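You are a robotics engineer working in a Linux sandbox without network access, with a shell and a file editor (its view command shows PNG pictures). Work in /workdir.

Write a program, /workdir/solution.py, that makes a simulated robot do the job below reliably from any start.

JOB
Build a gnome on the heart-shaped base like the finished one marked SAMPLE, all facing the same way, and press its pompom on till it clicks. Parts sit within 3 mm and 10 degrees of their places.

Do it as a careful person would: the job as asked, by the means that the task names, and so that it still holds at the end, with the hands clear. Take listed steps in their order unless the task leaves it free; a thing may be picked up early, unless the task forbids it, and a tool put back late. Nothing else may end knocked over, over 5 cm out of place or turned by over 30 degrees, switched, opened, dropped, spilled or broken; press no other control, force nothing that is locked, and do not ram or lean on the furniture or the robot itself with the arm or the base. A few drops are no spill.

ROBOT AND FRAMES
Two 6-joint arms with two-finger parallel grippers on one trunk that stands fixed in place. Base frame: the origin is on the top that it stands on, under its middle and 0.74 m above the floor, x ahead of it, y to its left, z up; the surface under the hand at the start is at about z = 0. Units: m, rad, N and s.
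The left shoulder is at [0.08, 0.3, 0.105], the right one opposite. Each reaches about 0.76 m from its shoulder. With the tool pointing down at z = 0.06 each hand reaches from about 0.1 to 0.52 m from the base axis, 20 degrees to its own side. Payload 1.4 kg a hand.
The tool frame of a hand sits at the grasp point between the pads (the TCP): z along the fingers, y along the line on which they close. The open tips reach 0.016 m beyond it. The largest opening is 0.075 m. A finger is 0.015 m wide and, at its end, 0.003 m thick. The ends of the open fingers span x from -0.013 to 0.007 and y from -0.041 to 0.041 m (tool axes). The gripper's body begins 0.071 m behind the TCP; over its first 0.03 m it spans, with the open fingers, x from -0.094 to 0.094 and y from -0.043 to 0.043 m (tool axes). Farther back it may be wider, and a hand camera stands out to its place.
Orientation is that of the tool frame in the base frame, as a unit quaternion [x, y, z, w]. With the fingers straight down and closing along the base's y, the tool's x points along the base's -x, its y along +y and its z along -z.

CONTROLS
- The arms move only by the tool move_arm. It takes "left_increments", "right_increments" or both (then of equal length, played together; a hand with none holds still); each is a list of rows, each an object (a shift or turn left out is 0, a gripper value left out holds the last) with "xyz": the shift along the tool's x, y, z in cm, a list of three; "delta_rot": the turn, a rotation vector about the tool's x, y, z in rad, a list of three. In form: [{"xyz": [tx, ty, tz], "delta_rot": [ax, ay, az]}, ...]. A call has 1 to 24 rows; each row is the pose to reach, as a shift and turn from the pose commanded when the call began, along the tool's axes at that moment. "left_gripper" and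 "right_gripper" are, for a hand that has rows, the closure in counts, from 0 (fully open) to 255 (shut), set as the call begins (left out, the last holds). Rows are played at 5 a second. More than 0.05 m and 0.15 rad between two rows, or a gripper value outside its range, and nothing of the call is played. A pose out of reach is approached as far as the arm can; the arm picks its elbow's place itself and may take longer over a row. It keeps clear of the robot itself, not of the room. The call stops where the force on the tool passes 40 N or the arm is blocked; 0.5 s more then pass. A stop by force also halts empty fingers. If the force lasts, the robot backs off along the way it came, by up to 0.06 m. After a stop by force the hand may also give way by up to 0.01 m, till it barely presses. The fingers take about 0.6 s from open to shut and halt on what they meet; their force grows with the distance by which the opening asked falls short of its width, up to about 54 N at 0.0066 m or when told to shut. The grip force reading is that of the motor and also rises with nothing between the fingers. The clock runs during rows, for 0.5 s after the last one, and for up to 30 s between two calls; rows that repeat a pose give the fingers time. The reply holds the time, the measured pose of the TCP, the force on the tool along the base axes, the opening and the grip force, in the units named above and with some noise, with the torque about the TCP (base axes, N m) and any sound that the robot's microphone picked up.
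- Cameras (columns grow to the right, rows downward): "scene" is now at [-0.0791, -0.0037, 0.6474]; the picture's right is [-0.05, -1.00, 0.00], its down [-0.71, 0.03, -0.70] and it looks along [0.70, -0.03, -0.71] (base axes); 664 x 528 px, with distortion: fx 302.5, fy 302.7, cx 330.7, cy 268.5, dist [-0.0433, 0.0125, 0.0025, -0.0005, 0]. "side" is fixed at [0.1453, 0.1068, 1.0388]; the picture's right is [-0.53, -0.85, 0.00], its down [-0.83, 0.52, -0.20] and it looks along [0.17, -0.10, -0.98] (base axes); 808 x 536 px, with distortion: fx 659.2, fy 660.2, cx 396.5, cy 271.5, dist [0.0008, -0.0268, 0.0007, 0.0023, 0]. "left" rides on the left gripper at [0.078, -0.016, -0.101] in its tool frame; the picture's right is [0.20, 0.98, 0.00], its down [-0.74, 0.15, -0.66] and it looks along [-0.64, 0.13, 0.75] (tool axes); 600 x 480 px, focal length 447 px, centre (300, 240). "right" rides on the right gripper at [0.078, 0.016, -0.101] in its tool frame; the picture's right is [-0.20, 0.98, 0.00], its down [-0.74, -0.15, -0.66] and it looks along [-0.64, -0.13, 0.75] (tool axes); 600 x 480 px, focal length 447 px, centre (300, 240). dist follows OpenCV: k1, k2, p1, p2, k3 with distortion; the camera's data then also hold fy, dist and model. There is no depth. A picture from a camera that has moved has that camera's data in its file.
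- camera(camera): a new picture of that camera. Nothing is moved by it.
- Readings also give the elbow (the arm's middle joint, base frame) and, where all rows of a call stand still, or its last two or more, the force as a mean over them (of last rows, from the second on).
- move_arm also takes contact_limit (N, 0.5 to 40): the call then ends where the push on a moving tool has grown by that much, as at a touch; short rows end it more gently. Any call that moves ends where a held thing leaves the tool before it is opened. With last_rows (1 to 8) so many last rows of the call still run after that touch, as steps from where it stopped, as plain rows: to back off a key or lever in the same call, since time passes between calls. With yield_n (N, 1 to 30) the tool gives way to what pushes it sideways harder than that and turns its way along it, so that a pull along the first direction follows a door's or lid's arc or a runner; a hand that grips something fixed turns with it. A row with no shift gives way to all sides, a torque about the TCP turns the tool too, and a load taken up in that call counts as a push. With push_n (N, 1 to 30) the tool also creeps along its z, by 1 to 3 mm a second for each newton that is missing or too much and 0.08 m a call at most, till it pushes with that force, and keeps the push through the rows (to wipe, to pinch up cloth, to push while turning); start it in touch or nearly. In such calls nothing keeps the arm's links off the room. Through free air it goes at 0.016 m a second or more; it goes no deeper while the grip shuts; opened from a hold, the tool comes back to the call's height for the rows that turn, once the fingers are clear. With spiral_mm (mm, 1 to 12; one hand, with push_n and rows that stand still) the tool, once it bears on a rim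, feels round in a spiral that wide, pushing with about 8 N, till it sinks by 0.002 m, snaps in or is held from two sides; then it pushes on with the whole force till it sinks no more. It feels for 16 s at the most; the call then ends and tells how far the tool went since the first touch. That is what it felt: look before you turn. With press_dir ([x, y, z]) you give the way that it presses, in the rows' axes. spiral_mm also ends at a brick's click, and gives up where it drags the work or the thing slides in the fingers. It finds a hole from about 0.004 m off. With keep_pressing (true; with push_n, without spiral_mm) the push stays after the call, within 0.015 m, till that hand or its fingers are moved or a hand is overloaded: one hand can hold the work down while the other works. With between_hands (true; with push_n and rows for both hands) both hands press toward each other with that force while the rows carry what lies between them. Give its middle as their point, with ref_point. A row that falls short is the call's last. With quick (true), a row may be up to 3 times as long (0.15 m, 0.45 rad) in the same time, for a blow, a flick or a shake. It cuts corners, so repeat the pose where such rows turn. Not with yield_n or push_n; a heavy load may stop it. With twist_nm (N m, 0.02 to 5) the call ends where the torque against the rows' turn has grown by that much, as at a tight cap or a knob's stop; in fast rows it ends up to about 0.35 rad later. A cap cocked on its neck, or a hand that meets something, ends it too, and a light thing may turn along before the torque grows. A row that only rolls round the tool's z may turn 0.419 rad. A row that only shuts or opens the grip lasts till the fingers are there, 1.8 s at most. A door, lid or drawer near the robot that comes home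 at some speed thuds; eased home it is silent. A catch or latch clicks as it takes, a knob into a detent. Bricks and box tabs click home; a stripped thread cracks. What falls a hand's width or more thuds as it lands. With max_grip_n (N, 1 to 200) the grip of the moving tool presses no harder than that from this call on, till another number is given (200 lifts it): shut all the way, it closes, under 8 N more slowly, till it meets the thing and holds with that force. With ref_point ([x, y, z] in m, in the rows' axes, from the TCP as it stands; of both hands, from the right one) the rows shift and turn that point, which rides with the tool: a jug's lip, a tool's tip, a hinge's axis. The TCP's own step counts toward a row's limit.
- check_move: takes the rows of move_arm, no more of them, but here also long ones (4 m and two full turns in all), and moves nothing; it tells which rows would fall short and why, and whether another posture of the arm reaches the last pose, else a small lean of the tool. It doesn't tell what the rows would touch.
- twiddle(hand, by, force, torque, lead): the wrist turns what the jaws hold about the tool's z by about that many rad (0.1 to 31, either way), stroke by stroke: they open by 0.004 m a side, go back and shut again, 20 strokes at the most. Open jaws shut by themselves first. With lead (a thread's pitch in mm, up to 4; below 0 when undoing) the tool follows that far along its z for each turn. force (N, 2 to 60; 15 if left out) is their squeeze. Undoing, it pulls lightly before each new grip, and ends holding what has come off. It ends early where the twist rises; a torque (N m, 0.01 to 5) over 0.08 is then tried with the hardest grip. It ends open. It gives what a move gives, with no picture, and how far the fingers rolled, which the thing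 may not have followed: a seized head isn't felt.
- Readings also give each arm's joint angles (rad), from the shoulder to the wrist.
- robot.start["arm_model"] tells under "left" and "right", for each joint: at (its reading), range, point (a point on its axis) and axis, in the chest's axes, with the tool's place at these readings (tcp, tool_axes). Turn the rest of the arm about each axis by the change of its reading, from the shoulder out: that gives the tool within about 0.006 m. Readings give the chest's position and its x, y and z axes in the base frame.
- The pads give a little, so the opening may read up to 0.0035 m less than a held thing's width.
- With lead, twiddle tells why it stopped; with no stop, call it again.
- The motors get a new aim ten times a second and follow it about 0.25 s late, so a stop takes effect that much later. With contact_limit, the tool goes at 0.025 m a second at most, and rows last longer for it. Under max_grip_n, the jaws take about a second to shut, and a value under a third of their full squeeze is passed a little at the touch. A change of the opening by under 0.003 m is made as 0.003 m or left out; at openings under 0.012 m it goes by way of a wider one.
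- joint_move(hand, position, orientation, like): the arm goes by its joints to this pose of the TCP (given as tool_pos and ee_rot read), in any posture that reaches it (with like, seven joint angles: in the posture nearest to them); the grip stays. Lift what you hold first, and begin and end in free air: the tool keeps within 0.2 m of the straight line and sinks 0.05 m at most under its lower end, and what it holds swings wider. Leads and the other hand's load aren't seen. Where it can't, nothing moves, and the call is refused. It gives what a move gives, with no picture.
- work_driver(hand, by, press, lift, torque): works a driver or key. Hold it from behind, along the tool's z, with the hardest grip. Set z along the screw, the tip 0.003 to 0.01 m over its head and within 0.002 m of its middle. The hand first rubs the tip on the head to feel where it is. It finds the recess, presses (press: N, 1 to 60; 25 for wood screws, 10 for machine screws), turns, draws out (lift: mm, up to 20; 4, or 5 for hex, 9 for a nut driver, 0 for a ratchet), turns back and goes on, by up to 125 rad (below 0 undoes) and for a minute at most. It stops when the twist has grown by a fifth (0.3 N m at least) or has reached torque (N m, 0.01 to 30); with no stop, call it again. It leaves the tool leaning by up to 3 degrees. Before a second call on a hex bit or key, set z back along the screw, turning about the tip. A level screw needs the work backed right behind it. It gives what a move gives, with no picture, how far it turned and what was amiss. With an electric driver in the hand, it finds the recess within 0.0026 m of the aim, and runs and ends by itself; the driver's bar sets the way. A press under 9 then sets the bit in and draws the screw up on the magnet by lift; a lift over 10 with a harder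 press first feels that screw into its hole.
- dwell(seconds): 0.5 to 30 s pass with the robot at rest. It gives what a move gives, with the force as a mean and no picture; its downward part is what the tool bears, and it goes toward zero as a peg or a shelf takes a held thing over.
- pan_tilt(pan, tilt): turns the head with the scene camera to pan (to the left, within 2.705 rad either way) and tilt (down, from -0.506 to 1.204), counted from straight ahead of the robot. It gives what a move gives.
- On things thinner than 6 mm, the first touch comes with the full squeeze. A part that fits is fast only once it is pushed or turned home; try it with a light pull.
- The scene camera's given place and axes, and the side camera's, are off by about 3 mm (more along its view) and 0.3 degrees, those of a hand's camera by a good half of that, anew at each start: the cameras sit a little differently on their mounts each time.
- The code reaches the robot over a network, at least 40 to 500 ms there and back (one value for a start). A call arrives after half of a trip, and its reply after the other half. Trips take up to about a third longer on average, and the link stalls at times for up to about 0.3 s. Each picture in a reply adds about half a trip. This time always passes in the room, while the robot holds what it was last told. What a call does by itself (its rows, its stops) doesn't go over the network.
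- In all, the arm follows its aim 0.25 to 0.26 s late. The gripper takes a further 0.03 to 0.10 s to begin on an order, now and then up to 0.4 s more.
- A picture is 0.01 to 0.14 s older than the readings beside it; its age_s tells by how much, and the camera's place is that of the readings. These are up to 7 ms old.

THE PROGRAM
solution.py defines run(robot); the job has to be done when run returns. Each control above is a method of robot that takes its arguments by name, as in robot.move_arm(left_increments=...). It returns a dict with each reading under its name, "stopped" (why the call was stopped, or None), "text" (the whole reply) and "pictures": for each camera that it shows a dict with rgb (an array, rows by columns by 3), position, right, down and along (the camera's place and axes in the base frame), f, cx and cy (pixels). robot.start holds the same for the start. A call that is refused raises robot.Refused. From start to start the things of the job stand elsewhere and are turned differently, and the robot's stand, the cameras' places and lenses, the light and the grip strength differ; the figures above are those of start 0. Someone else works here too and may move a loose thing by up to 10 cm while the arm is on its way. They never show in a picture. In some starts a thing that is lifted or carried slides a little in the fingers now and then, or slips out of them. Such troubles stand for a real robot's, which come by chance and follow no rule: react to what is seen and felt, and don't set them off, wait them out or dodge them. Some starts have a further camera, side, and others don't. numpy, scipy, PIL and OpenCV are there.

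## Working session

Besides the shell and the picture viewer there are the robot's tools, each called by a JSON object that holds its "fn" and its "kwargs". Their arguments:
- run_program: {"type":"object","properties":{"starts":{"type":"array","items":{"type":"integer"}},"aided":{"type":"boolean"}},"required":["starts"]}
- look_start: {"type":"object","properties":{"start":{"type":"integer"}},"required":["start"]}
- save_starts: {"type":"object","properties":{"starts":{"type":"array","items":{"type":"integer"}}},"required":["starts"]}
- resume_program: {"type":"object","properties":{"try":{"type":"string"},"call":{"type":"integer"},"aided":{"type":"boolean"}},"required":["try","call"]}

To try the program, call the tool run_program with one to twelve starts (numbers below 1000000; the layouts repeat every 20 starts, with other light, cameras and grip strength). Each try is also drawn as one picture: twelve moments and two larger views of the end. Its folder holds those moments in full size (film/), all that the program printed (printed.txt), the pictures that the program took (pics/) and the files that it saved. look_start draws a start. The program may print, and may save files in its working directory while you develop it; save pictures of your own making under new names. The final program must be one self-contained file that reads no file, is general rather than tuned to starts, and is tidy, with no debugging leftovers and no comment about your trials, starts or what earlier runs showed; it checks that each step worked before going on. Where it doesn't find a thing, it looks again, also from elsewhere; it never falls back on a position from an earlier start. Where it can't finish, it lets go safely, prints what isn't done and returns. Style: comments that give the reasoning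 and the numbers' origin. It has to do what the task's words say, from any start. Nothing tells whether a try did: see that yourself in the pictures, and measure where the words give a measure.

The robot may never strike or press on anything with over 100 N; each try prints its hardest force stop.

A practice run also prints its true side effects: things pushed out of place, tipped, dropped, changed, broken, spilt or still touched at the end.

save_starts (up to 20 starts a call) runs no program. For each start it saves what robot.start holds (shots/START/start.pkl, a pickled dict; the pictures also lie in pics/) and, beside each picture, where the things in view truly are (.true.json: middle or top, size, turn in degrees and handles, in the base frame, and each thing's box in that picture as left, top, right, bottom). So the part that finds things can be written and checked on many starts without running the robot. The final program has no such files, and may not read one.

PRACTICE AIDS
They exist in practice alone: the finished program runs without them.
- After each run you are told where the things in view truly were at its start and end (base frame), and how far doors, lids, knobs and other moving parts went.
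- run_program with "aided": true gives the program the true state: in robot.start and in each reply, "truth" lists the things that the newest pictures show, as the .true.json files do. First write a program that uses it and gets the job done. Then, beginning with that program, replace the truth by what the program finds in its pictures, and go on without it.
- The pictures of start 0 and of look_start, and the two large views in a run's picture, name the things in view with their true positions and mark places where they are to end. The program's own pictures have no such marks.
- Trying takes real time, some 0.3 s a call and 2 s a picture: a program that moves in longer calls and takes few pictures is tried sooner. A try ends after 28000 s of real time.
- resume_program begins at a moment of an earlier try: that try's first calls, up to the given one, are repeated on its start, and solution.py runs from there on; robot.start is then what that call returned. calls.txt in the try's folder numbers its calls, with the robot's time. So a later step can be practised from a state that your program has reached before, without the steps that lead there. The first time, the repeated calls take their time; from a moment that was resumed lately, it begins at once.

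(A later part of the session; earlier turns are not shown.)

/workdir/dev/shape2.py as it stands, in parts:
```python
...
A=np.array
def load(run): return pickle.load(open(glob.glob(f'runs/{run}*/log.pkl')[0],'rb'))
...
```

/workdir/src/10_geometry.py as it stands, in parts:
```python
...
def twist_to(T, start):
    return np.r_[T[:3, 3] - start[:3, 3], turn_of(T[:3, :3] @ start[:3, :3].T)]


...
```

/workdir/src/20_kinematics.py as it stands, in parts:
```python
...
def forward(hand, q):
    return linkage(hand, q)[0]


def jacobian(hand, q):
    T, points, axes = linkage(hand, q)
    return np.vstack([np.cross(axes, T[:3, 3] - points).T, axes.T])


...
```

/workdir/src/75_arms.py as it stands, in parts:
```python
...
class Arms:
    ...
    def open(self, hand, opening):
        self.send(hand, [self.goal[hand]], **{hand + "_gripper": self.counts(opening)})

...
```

```bash
cd /workdir; cat > dev/t21.py <<'E'
exec(open('dev/shape2.py').read())
import sys
np.set_printoptions(precision=1,suppress=True,linewidth=170,floatmode='fixed',sign=' ')
O=pickle.load(open(glob.glob(f'runs/{sys.argv[1]}*/out.pkl')[0],'rb'))
for o in O:
    e=twist_to(forward(o['h'],o['got']),forward(o['h'],o['q']))*1000
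    print(o['h'][0],'%-7s'%o['tag'],e[:3],((o['got']-o['q'])*1000).round().astype(int).tolist(),''.join('+' if x>0 else '-' for x in o['lead']))
E
python dev/t21.py 008
```

```text
l travel  [ 3.1 -4.2  5.9] [-4, 16, -37, 10, -8, 1] ++--++
l hover0  [-1.1  3.6  0.5] [-5, -11, 7, 6, -6, -4] +-+--+
l hover1  [ 0.8 -1.2 -0.2] [-1, 4, -3, -3, -2, -2] +-+--+
l hover2  [-0.7 -0.5 -1.0] [4, -3, 9, -8, 5, 2] +-+--+
l hover3  [ 0.5 -1.8 -0.2] [3, 10, -11, 6, 4, 3] +-+--+
l rest3   [ 0.3 -1.3  0.2] [1, 7, -9, 5, -1, 2] +-+--+
l fly     [-0.2  0.5 -1.3] [-1, -4, 10, -7, -2, 0] +-+--+
l hover5  [-0.6 -0.5 -0.9] [1, -2, 7, -7, -3, 0] +-+--+
l rest5   [-0.4 -0.2 -0.2] [1, -3, 5, -5, 1, 2] +-+--+
l fly     [-1.5  1.1 -0.7] [1, -8, 11, -4, 0, 2] +-+--+
l hover7  [-0.5  0.1  0.7] [1, -4, 2, -1, 1, 3] +-+--+
l rest8   [-0.1 -0.7  0.4] [2, 1, -2, 0, 1, 2] +-+--+
l fly     [ 0.7  0.6 -1.2] [-2, -2, 8, -8, -1, -4] +-+--+
l down40  [-0.1 -0.1  2.5] [-1, -4, -4, 4, -2, 0] +-+--+
l up10    [-0.3 -0.4  3.7] [0, -4, -8, 7, -3, 2] +--+-+
l up40    [ 0.3 -1.6 -1.0] [0, 2, 4, -9, -5, 1] ++-+-+
l travel  [ 1.3  3.7  7.3] [-13, 0, -26, 11, -3, -15] ---+--
l hover0  [-1.9 -2.9 -4.8] [13, 2, 14, -2, 7, 11] +-+--+
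l hover1  [-1.3  0.6  0.7] [-2, -6, 2, 2, 1, 4] +-+--+
l hover2  [ 0.6  1.6 -1.1] [-8, -1, 6, -7, -5, -4] +-+--+
l hover3  [-0.4 -1.0  0.7] [1, -1, -2, 3, -4, 2] +-+--+
l rest3   [ 0.1 -1.2  0.6] [3, 1, -3, 2, 0, 3] +-+--+
l fly     [ 1.2 -1.3  0.9] [6, 6, -9, 3, 4, 4] +-+--+
l hover5  [ 0.9 -1.5 -0.3] [7, 4, -2, -1, 4, 3] +-+--+
l rest5   [ 0.6 -0.6  0.8] [3, 4, -6, 3, 2, 1] +-+--+
l fly     [ 0.3 -0.2  0.6] [1, 0, -2, 0, 0, -2] +-+--+
l hover7  [ 0.8  1.2  1.7] [-5, 2, -8, 4, -3, -5] +-+--+
l rest8   [-0.0  0.6  1.2] [-2, -1, -4, 3, -1, -2] +-+--+
l fly     [-0.4  0.3 -0.9] [-4, -4, 8, -6, -6, -3] +-+--+
l down40  [-0.7 -1.1 -0.8] [2, -7, 9, -7, -2, 2] +-+--+
l up10    [-0.6 -0.8 -0.3] [1, -6, 7, -5, -3, 1] +--+-+
l up40    [ 1.0  0.1 -2.7] [-3, 7, 4, -5, -3, 2] ++-+-+
r travel  [ 1.0  0.6  5.3] [-4, 3, -23, 12, -7, -3] ++--++
r hover0  [-0.2  0.3  0.9] [0, -2, -1, 0, -3, 0] +-+--+
r hover1  [-0.6  0.2 -1.0] [2, -4, 9, -8, 2, 3] +-+--+
r hover2  [ 0.4 -0.2  0.7] [0, -3, 2, -4, 2, -4] +-+--+
r hover3  [-0.7 -0.5  1.1] [-1, 5, -13, 17, -3, 3] +-+--+
r rest3   [-0.2  0.9  2.2] [2, 3, -11, 8, 0, 2] +-+--+
r fly     [ 0.9  0.8 -0.8] [-3, 1, 4, -9, -7, -3] +-+--+
r hover5  [ 0.9  0.8 -0.8] [-1, 4, 0, -4, 0, 0] +-+--+
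r rest5   [-0.3  0.7 -0.3] [2, 1, 0, -1, 1, 0] +-+--+
r fly     [-0.2 -0.5 -0.3] [-2, -2, 2, 0, -3, 0] +-+--+
r hover7  [ 0.8 -0.6 -0.9] [-5, -1, 5, -5, -6, 0] +-+--+
r rest8   [ 0.1 -0.5 -0.2] [-2, -2, 3, -1, -3, 0] +-+--+
r fly     [-1.5  0.6 -0.1] [6, 0, 0, 2, 4, 1] +-+--+
r down40  [-1.1  0.9  1.6] [5, -4, 0, 0, 4, 3] +-+--+
r up10    [-2.2  0.5  1.0] [6, -4, 0, 3, 2, 3] +--+-+
r up40    [-0.6  1.0 -1.3] [4, -2, 10, -11, 3, 0] ++-+-+
r travel  [ 1.1 -1.8  3.0] [-5, 6, -17, 9, 1, -4] ---+--
r hover0  [-0.6  1.8 -0.1] [5, 0, 0, 2, -1, 6] +-+--+
r hover1  [-1.7 -1.5  0.5] [-8, -6, 3, 3, -6, -7] +-+--+
r hover2  [ 1.0  1.3  0.7] [6, 3, -4, -1, 4, 2] +-+--+
r hover3  [-1.0  0.2 -0.9] [4, -6, 9, -5, 5, 2] +-+--+
r rest3   [-0.3  0.1 -1.7] [2, -1, 7, -5, 2, 1] +-+--+
r fly     [ 0.0 -0.4 -0.1] [-1, 2, -2, 2, 1, 0] +-+--+
r hover5  [-0.5 -0.5 -0.7] [0, 0, 2, 0, 4, 3] +-+--+
r rest5   [ 0.6 -0.3 -0.4] [-1, 3, -1, -1, -1, 0] +-+--+
r fly     [ 0.0 -0.4 -0.7] [-2, 0, 3, -2, -2, -2] +-+--+
r hover7  [-0.1 -0.8  0.6] [-5, 2, -5, 5, -6, -9] +-+--+
r rest8   [ 0.3  1.2 -0.1] [2, 2, -2, 0, -3, 1] +-+--+
r fly     [ 0.0  0.4 -0.3] [0, 0, 1, -1, -2, 4] +-+--+
r down40  [ 0.1  1.0  0.1] [2, -1, 1, -2, 0, 8] +-+--+
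r up10    [ 0.6  1.3  0.8] [2, -4, 3, -6, -3, 6] +--+-+
r up40    [ 0.5  1.6 -2.5] [2, 8, 2, -1, -5, 6] ++-+-+
```

```bash
cd /workdir; cat > dev/t22.py <<'E'
exec(open('dev/shape2.py').read())
np.set_printoptions(precision=2,suppress=True,linewidth=170,floatmode='fixed',sign=' ')
O=pickle.load(open(glob.glob(f'runs/008*/out.pkl')[0],'rb'))
G=[]
for o in O:
    if o['tag']=='travel': G.append([]); off=np.zeros(6); continue
    c=o['goal']+o['lead']+off; tau=jacobian(o['h'],o['got']).T@np.r_[o['F'],o['M']]
    if o['tag'][0] in 'hrf': G[-1].append((o['tag'],(c-o['got'])*1000,tau,twist_to(forward(o['h'],o['got']),forward(o['h'],c))*1000))
    if o['tag'].startswith('hover'): off=off-(1 if o['tag']=='hover0' else .5)*(o['got']-o['goal'])
E_=[];T_=[];X=[]
for g in G:
    e=A([x[1] for x in g]); t=A([x[2] for x in g]); x=A([x[3] for x in g]); E_.append(e-e.mean(0)); T_.append(t-t.mean(0)); X.append(x-x.mean(0)); print('tau mean',t.mean(0),'cart sd',x.std(0))
E_=np.vstack(E_);T_=np.vstack(T_)
print('sd e',E_.std(0),'sd tau',T_.std(0)); print('corr',[round(np.corrcoef(E_[:,j],T_[:,j])[0,1],2) for j in range(6)]); print(np.corrcoef(E_.T))
for x in G[0]: print(x[0],x[1],x[2],x[3])
E
python dev/t22.py
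```

```text
tau mean [ 0.06 -0.32 -1.11 -0.78  0.02  0.02] cart sd [ 0.62  0.84  0.70  2.01  1.66  1.14]
tau mean [-0.16 -0.28 -0.88 -0.53  0.13 -0.03] cart sd [ 0.54  0.85  0.76  2.01  1.12  1.77]
tau mean [ 0.03 -0.41 -1.19 -0.80  0.04  0.01] cart sd [ 0.57  0.49  0.93  2.10  2.65  1.39]
tau mean [-0.05 -0.32 -0.99 -0.59  0.06 -0.04] cart sd [ 0.52  0.58  0.63  1.86  1.28  2.28]
sd e [ 2.91  3.04  5.29  4.44  2.88  2.45] sd tau [ 0.17  0.15  0.22  0.15  0.08  0.04]
corr [np.float64(-0.01), np.float64(0.04), np.float64(-0.17), np.float64(0.2), np.float64(-0.15), np.float64(-0.0)]
[[ 1.00  0.22 -0.10  0.03  0.81  0.73]
 [ 0.22  1.00 -0.83  0.58  0.13  0.19]
 [-0.10 -0.83  1.00 -0.89 -0.03 -0.09]
 [ 0.03  0.58 -0.89  1.00 -0.01  0.10]
 [ 0.81  0.13 -0.03 -0.01  1.00  0.63]
 [ 0.73  0.19 -0.09  0.10  0.63  1.00]]
hover0 [ 11.14  -2.49   5.14 -15.18  -2.36  10.98] [ 0.25 -0.47 -1.19 -0.79 -0.05  0.05] [ 2.69  5.12 -0.76 17.41  1.85  4.39]
hover1 [ 11.84  -6.41   7.78 -12.31  -0.03  12.88] [-0.16 -0.03 -0.67 -0.54  0.11 -0.04] [ 3.52  3.97 -0.97 16.19  1.69  2.22]
hover2 [ 7.32 -1.51 -2.23 -5.29 -6.27  9.73] [-0.13 -0.45 -1.20 -0.76  0.11 -0.02] [ 2.43  4.00 -1.87 15.67 -2.27  4.02]
hover3 [  6.38 -13.26  13.56 -15.45  -8.07   7.82] [-0.28 -0.41 -1.33 -0.93  0.17 -0.04] [ 3.28  2.53 -1.57 20.38  0.84  5.60]
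rest3 [  7.11 -14.84  16.82 -17.52  -5.01   7.41] [ 0.02 -0.29 -1.26 -0.95 -0.00  0.06] [ 3.28  2.13 -1.27 19.09  3.15  4.71]
fly [ 9.01 -4.38 -1.70 -5.03 -4.02  9.77] [ 0.30  0.03 -0.83 -0.73 -0.09  0.05] [ 2.86  3.88 -2.76 16.36  0.34  4.25]
hover5 [ 6.99 -5.65  0.93 -5.71 -3.02  9.54] [-0.23 -0.39 -1.46 -1.06  0.13  0.00] [ 2.39  2.87 -2.36 15.23  0.66  1.77]
rest5 [ 6.17 -3.97 -0.82 -4.22 -5.29  7.69] [ 0.21 -0.46 -1.40 -0.97 -0.03  0.06] [ 2.29  2.98 -2.16 14.04 -0.93  3.77]
fly [ 6.05  1.24 -7.01 -4.69 -4.16  7.85] [ 0.41 -0.36 -1.14 -0.79 -0.12  0.11] [ 1.16  4.20 -2.60 14.84  0.54  2.80]
hover7 [ 6.31 -3.18  2.03 -7.68 -5.74  6.87] [-0.05 -0.43 -1.03 -0.66  0.06  0.00] [ 2.22  3.25 -1.21 13.64 -1.04  4.81]
rest8 [ 5.12 -5.96  5.27 -8.38 -6.49  5.92] [ 0.17 -0.33 -0.84 -0.54 -0.02  0.04] [ 2.31  2.46 -1.10 13.64 -1.04  4.81]
fly [ 9.19 -2.62 -5.08 -0.04 -4.35 12.37] [ 0.23 -0.30 -0.97 -0.63 -0.06 -0.00] [ 3.17  3.84 -2.75 15.21 -2.68  2.68]
```

```bash
cd /workdir; ls; wc -l src/*.py dev/*.py; cat src/10_geometry.py src/20_kinematics.py
```

```text
dev
pics
runs
shots
solution.py
src
start0
v
   103 src/10_geometry.py
    86 src/20_kinematics.py
   100 src/30_solids.py
    98 src/40_models.py
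   199 src/50_edges.py
   195 src/55_belief.py
   124 src/60_search.py
   131 src/70_room.py
   102 src/75_arms.py
    13 dev/crop.py
    39 dev/e1.py
    35 dev/e2.py
    19 dev/e3.py
    21 dev/e4.py
    24 dev/e5.py
    13 dev/e6.py
    23 dev/e7.py
    21 dev/kin0.py
    74 dev/lib0.py
     8 dev/m1.py
     5 dev/m2.py
    11 dev/mont.py
     9 dev/reach.py
    51 dev/shape.py
    64 dev/shape2.py
    11 dev/sheet.py
    14 dev/t1.py
    22 dev/t10.py
    38 dev/t11.py
    36 dev/t12.py
    23 dev/t13.py
    12 dev/t14.py
    33 dev/t15.py
    21 dev/t16.py
    24 dev/t17.py
    21 dev/t18.py
    23 dev/t19.py
    23 dev/t2.py
    11 dev/t20.py
     7 dev/t21.py
    15 dev/t22.py
    20 dev/t3.py
    21 dev/t4.py
    11 dev/t5.py
    30 dev/t6.py
    12 dev/t7.py
    12 dev/t8.py
    17 dev/t9.py
     7 dev/tab.py
   128 dev/vis0.py
  2160 total
from functools import lru_cache
from itertools import product

import cv2
import numpy as np
from scipy.sparse.csgraph import dijkstra
from scipy.spatial import ConvexHull
from scipy.spatial.distance import cdist
from scipy.spatial.transform import Rotation

MM = 0.001
DEG = np.pi / 180
UP = np.array([0.0, 0.0, 1.0])


# ---------------------------------------------------------------- poses
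# A pose is a 4 x 4 matrix. A twist is a shift of its origin and a turn about
# that origin, six numbers along the axes of the frame that the pose is given in.

def rot(v):
    return cv2.Rodrigues(np.array(v, float))[0]


def turn_of(R):
    return Rotation.from_matrix(R).as_rotvec()


def rot_x(a):
    c, s = np.cos(a), np.sin(a)
    return np.array([[1, 0, 0], [0, c, -s], [0, s, c]])


def rot_y(a):
    c, s = np.cos(a), np.sin(a)
    return np.array([[c, 0, s], [0, 1, 0], [-s, 0, c]])


def rot_z(a):
    c, s = np.cos(a), np.sin(a)
    return np.array([[c, -s, 0], [s, c, 0], [0, 0, 1]])


def pose(R=np.eye(3), p=(0, 0, 0)):
    T = np.eye(4)
    T[:3, :3], T[:3, 3] = R, p
    return T


def standing(x, y, z, yaw=0.0):
    return pose(rot_z(yaw), (x, y, z))


def inv(T):
    return pose(T[:3, :3].T, -T[:3, :3].T @ T[:3, 3])


def put(T, points):
    return np.asarray(points) @ T[:3, :3].T + T[:3, 3]


def shifted(T, shift):
    return pose(T[:3, :3], T[:3, 3] + shift)


def nudged(T, twist):
    return pose(rot(twist[3:]) @ T[:3, :3], T[:3, 3] + twist[:3])


def twist_to(T, start):
    return np.r_[T[:3, 3] - start[:3, 3], turn_of(T[:3, :3] @ start[:3, :3].T)]


def carry(arm):
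    """Matrix that takes a twist to a point lying `arm` from its origin."""
    M = np.eye(6)
    M[:3, 3:] = np.cross(np.eye(3), arm).T
    return M


def both(R):
    return np.kron(np.eye(2), R)


def yaw_of(T):
    return np.arctan2(T[1, 0] - T[0, 1], T[0, 0] + T[1, 1])


def tilt_of(T):
    return np.arccos(np.clip(T[2, 2], -1, 1))


def wrap(a, period=2 * np.pi):
    return (a + period / 2) % period - period / 2


def norm(v, axis=None):
    return np.linalg.norm(v, axis=axis)


def unit(v):
    return v / (norm(v) + 1e-12)


# ---------------------------------------------------------------- arm kinematics
# Lengths and ranges are those of the robot's arm_model, read with the upper
# arm upright and the tool pointing down. Its third joint is a dummy and left out.

SIDE = {"left": 1, "right": -1}
OTHER = {"left": "right", "right": "left"}
JOINT_MIN = np.array([-2.583, -1.535, 0.035, -1.535, 0.035, -2.059])
JOINT_MAX = np.array([3.019, 2.059, 3.054, 1.535, 3.106, 2.059])
SHOULDER = np.array([0.02, 0, 0.105])
UPPER_ARM = 0.264
FOREARM = np.array([0.245, 0, 0.06])
WRIST_DROP = 0.074
WRIST_TO_TCP = np.array([0.044, 0, 0.1663])
TOOL_DOWN = np.diag([-1.0, 1, -1])


def arm_foot(hand):
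    return np.array([0.06, 0.3 * SIDE[hand], 0])


def attitude(azimuth, pitch):
    """Tool axes with the jaws closing level, the fingers leaning out of the vertical by `pitch`."""
    return rot_z(azimuth) @ rot_y(-pitch) @ TOOL_DOWN


def linkage(hand, q):
    """Tool pose, and a point on and the direction of each joint's axis."""
    s = SIDE[hand]
    plane = rot_z(-s * q[0])
    fore = q[1] + q[2] - np.pi / 2
    link = plane @ rot_y(fore + q[3] - np.pi / 2)
    shoulder = arm_foot(hand) + plane @ SHOULDER
    elbow = shoulder + plane @ rot_y(q[1])[:, 2] * UPPER_ARM
    wrist = elbow + plane @ rot_y(fore) @ FOREARM
    centre = wrist - link[:, 2] * WRIST_DROP
    flange = link @ rot_x(s * (q[4] - np.pi / 2))
    R = flange @ rot_z(s * q[5]) @ TOOL_DOWN
    points = np.array([arm_foot(hand), shoulder, elbow, wrist, centre, centre])
    axes = np.array([-s * UP, plane[:, 1], plane[:, 1], plane[:, 1], s * link[:, 0], s * flange[:, 2]])
    return pose(R, centre + R @ WRIST_TO_TCP), points, axes


def forward(hand, q):
    return linkage(hand, q)[0]


def jacobian(hand, q):
    T, points, axes = linkage(hand, q)
    return np.vstack([np.cross(axes, T[:3, 3] - points).T, axes.T])


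def inverse(hand, T, margin=None):
    """Elbow-up joint angles; with a margin, None unless all of them keep it to their limits."""
    s = SIDE[hand]
    centre = T[:3, 3] - T[:3, :3] @ WRIST_TO_TCP - arm_foot(hand)
    azimuth = np.arctan2(centre[1], centre[0])
    M = rot_z(-azimuth) @ T[:3, :3] @ TOOL_DOWN
    pitch = np.arctan2(M[0, 2], M[2, 2])
    side, roll = -np.arcsin(np.clip(M[1, 2], -1, 1)), np.arctan2(M[1, 0], M[1, 1])
    x = np.hypot(centre[0], centre[1]) - SHOULDER[0] + WRIST_DROP * np.sin(pitch)
    z = centre[2] - SHOULDER[2] + WRIST_DROP * np.cos(pitch)
    reach, length = np.hypot(x, z), norm(FOREARM)
    # A nearly stretched elbow turns much for a small step of the tool.
    if margin is not None and not 0.12 < reach < UPPER_ARM + length - 0.003 - 0.1 * margin:
        return None
    cosine = (UPPER_ARM ** 2 + reach ** 2 - length ** 2) / (2 * UPPER_ARM * reach)
    upper = np.arctan2(x, z) - np.arccos(np.clip(cosine, -1, 1))
    fore = (np.arctan2(x - UPPER_ARM * np.sin(upper), z - UPPER_ARM * np.cos(upper))
            - np.arctan2(FOREARM[0], FOREARM[2]))
    q = np.array([-s * azimuth, upper, fore - upper + np.pi / 2, pitch - fore + np.pi / 2,
                  s * side + np.pi / 2, s * roll])
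    if margin is not None and (np.any(q < JOINT_MIN + margin) or np.any(q > JOINT_MAX - margin)):
        return None
    return q


def weight_levers(hand, q):
    """Lever of the weight that hangs beyond each joint; the links bend in proportion to it."""
    T, points, axes = linkage(hand, q)
    masses = np.array([points[2], points[3], points[4] + 0.06 * T[:3, 2]])
    levers = np.zeros(6)
    for joint, first in ((1, 0), (2, 1), (3, 2), (4, 2)):
        levers[joint] = -axes[joint] @ np.cross(masses[first:].mean(0) - points[joint], UP)
    return levers
```

```bash
cd /workdir; cat src/30_solids.py src/40_models.py
```

```text
# ---------------------------------------------------------------- shapes
# A model is a list of convex solids and flat marks. Both can tell which of
# their edges an eye sees, and a solid also which points it hides from that eye.

class Solid:
    def __init__(self, points, drawn=True, crease=25 * DEG):
        points = np.asarray(points, float) * MM
        hull = ConvexHull(points)
        faces = hull.equations
        self.drawn = drawn
        self.planes = faces[np.unique(faces.round(5), axis=0, return_index=True)[1]]
        i, k = np.nonzero(hull.neighbors > np.arange(len(faces))[:, None])
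        j = hull.neighbors[i, k]
        cosine = (faces[i, :3] * faces[j, :3]).sum(1)
        bent = cosine < 1 - 1e-7
        i, j, k = i[bent], j[bent], k[bent]
        self.a, self.b = points[hull.simplices[i, (k + 1) % 3]], points[hull.simplices[i, (k + 2) % 3]]
        self.normals = faces[i, :3], faces[j, :3]
        self.sharp = cosine[bent] < np.cos(crease)
        self.points = points[hull.vertices]
        self.middle = (points.min(0) + points.max(0)) / 2
        self.radius = norm(points - self.middle, 1).max()

    def edges(self, eye):
        one, two = (((eye - self.a) * n).sum(1) > 0 for n in self.normals)
        seen = (one ^ two) | (one & two & self.sharp)
        return self.a[seen], self.b[seen]

    def hides(self, points, eye, grow):
        way = eye - points
        t = np.clip(((self.middle - points) * way).sum(1) / (way * way).sum(1), 0, 1)
        hidden = norm(points + t[:, None] * way - self.middle, 1) < self.radius + grow
        if hidden.any():
            height = points[hidden] @ self.planes[:, :3].T + self.planes[:, 3] - grow
            rate = way[hidden] @ self.planes[:, :3].T
            rate[abs(rate) < 1e-12] = 1e-12
            t = -height / rate
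            hidden[hidden] = np.where(rate < 0, t, 0).max(1).clip(0) < np.where(rate > 0, t, 1).min(1)
        return hidden

    def distance(self, points):
        """A lower bound of each point's distance; it is exact opposite a face."""
        far = norm(points - self.middle, 1) - self.radius
        near = far < 0.08
        far[near] = np.maximum(far[near], (points[near] @ self.planes[:, :3].T + self.planes[:, 3]).max(1))
        return far


class Mark:
    """A closed line on an upward face: the rim of a hole or of a plate."""
    drawn = True

    def __init__(self, points):
        self.points = self.a = np.asarray(points, float) * MM
        self.b = np.roll(self.a, 1, 0)
        self.middle = (self.a.min(0) + self.a.max(0)) / 2

    def edges(self, eye):
        count = len(self.a) if unit(eye - self.middle)[2] > 0.1 else 0
        return self.a[:count], self.b[:count]

    def hides(self, points, eye, grow):
        return np.zeros(len(points), bool)


def level(outline, z):
    return np.c_[outline, np.full(len(outline), z)]


def circle(radius, middle=(0, 0), corners=36):
    a = np.arange(corners) * 2 * np.pi / corners
    return np.c_[np.cos(a), np.sin(a)] * radius + middle


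def rectangle(width, depth, middle=(0, 0)):
    return np.array([[1, 1], [-1, 1], [-1, -1], [1, -1]]) * [width / 2, depth / 2] + middle


def mirrored(half):
    half = np.asarray(half, float)
    return np.vstack([half, half[half[:, 0] > 0][::-1] * [-1, 1]])


def loft(sections, **options):
    return Solid(np.vstack([level(outline, z) for outline, z in sections]), **options)


def prism(outline, bottom, top, **options):
    return loft([(outline, bottom), (outline, top)], **options)


def lathe(profile, middle=(0, 0), **options):
    return loft([(circle(radius, middle), z) for radius, z in profile], **options)


def ball(radius, height, lowest=-88 * DEG):
    return lathe([(radius * np.cos(a), height + radius * np.sin(a))
                  for a in np.linspace(lowest, 88 * DEG, 17)], crease=90 * DEG)


# ---------------------------------------------------------------- the kit
# Millimetres, measured on close-ups of the parts. A model stands on its origin
# and faces its -y. Solids that are not drawn only hide and obstruct.

HEART = np.array([[0, 40.3], [0.5, 42.1], [4.9, 49.4], [12.3, 59.7], [22.9, 69.9], [36.2, 76.8], [50.5, 78.4],
                  [63.9, 74.0], [75.0, 64.7], [82.5, 51.6], [85.0, 36.2], [82.3, 20.4], [75.0, 5.3], [63.9, -9.1],
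                  [50.4, -22.7], [36.2, -36.0], [22.9, -48.7], [12.2, -60.3], [4.6, -69.8], [0, -75.7]])
POST, POST_TOP = (-14, 20), 128.3
SLOT = (52, 32)
NOSE_HOLE = (0, -33.5)
BALL_HEIGHT = {"nose": 16.0, "pompom": 11.5}


def plate(bottom):
    return [Mark(level(mirrored(HEART), bottom + 20))] + [
        prism(HEART * [side, 1], bottom, bottom + 20, drawn=False) for side in (1, -1)]


def slab(width, depth, height):
    return [Mark(level(rectangle(width, depth), height)), prism(rectangle(width, depth), 0, height, drawn=False)]


def square_hole(height):
    return Mark(level(rectangle(9.65, 9.65), height))


def toe(side):
    sole = circle(1, corners=24) * [12.4, 19.6] @ rot_z(side * 10.5 * DEG)[:2, :2].T
    return loft([(sole * size + [side * 15.5, -26.9], z) for size, z in
                 [(0.95, 0), (1, 5.6), (0.97, 8.5), (0.72, 11.5), (0.45, 13.2), (0.1, 14)]], crease=90 * DEG)


def stake_half(side):
    return Solid([[side * x * 0.319, y, 77.6 + z * 0.310] for x, z in HEART for y in (-2.4, 2.4)], crease=50 * DEG)


MODELS = {
    "base": plate(0) + [Mark(level(rectangle(12.4, 4.7, SLOT), 20)),
                        loft([(rectangle(side, side, POST), z) for side, z in
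                              [(8.95, 20), (8.95, POST_TOP - 1.9), (6.95, POST_TOP)]], crease=40 * DEG)],
    "sample": slab(190, 170, 30) + plate(30) + [
        lathe([(30, 50), (30, 140), (13, 242)], POST, drawn=False),
        prism(rectangle(56, 40, (-14, -10)), 50, 148, drawn=False),
        prism(rectangle(55, 6, SLOT), 50, 137, drawn=False)],
    "beard board": slab(190, 200, 15) + [lathe([(21.9, 15), (21.9, 68.8)], (-45, 60)),
                                         prism(rectangle(9, 9, (-45, 60)), 69, 80, drawn=False)],
    "hat board": slab(190, 200, 28),
    "shoes": [lathe([(20.1, 0), (20.1, 16)]), square_hole(16), toe(1), toe(-1)],
    "body": [lathe([(22.5, 0), (27.6, 5), (27.8, 11), (27.5, 20), (25.75, 32), (22.0, 55)], crease=40 * DEG),
             square_hole(55)],
    "beard": [lathe([(22.55, 0), (22.55, 12)]), square_hole(12),
              prism(mirrored([[20.1, -5], [19.1, -29.6], [8, -42.1]]), 0.5, 8.35),
              Mark(level(circle(3.0, NOSE_HOLE, 16), 8.35)),
              Solid([[side * x, y, z] for side in (1, -1) for x, y, z in
                     [(22, -22, 0), (22, -22, -12), (18, -34, 0), (16, -34, -14), (6, -42, 0), (5, -42, -20),
                      (1, -36, -47), (8, -28, -25)]], drawn=False)],
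    "nose": [ball(9.5, BALL_HEIGHT["nose"]), lathe([(2.25, 0), (2.25, 8)])],
    "stake": [stake_half(1), stake_half(-1), prism(rectangle(11.7, 3.5), 0, 66)],
    "hat": [lathe([(22.8, 0), (23.5, 3), (23.2, 7), (22.2, 13), (6.15, 84.1)], crease=40 * DEG),
            lathe([(2.8, 84.1), (2.8, 92.9), (1.8, 93.9)], crease=90 * DEG)],
    "pompom": [ball(12.46, BALL_HEIGHT["pompom"], -67 * DEG)],
}

# Where the kit keeps each part. This is only where to look first.
STOCK = {"shoes": ("beard board", (-45, -35, 15)), "body": ("beard board", (45, 50, 15)),
         "beard": ("beard board", (-45, 60, 69)), "nose": ("beard board", (45, -55, 7.2)),
         "stake": ("hat board", (-45, 75, 3)), "hat": ("hat board", (55, 55, 28)),
         "pompom": ("hat board", (-20, -42, 28))}
BOARD_HEIGHT = {"beard board": 15 * MM, "hat board": 28 * MM}

# Where each part ends, as on the sample.
SEAT = {"shoes": ("base", (*POST, 20)), "body": ("base", (*POST, 36)), "beard": ("base", (*POST, 91)),
        "nose": ("beard", (*NOSE_HOLE, 1.3)), "stake": ("base", (*SLOT, 3)), "hat": ("base", (*POST, 103)),
        "pompom": ("hat", (0, 0, 85))}


def offset(millimetres):
    return pose(p=np.array(millimetres) * MM)


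# ---------------------------------------------------------------- the hands
# Millimetres in the tool frame, measured with one hand's camera on the other hand.

# Sections of a finger: z, least and greatest x, and its inner and outer face beyond half the opening.
FINGER = np.array([[15, -5.06, 5.71, 0, 2.7], [2.4, -16.66, 5.93, 0, 4.84], [-11.66, -29.16, 5.77, 0.73, 7.44],
                   [-36, -52.2, 5.83, 2.5, 17.5], [-60, -90, 7, 2.5, 28]])
FULL_OPENING = 0.0751
HAND_BODY = [prism(rectangle(115, 130, (-37, 0)), -90, -58, drawn=False),
             lathe([(32, -200), (32, -90)], (-44, 0), drawn=False)]


@lru_cache(64)
def hand_model(opening):
    def section(side, z, low, high, inner, outer):
        return [[x, side * (opening / MM / 2 + y), z] for x in (low, high) for y in (inner, outer)]

    return HAND_BODY + [Solid(section(side, *FINGER[k]) + section(side, *FINGER[k + 1]), k < 2, 100 * DEG)
                        for k in range(4) for side in (1, -1)]
```

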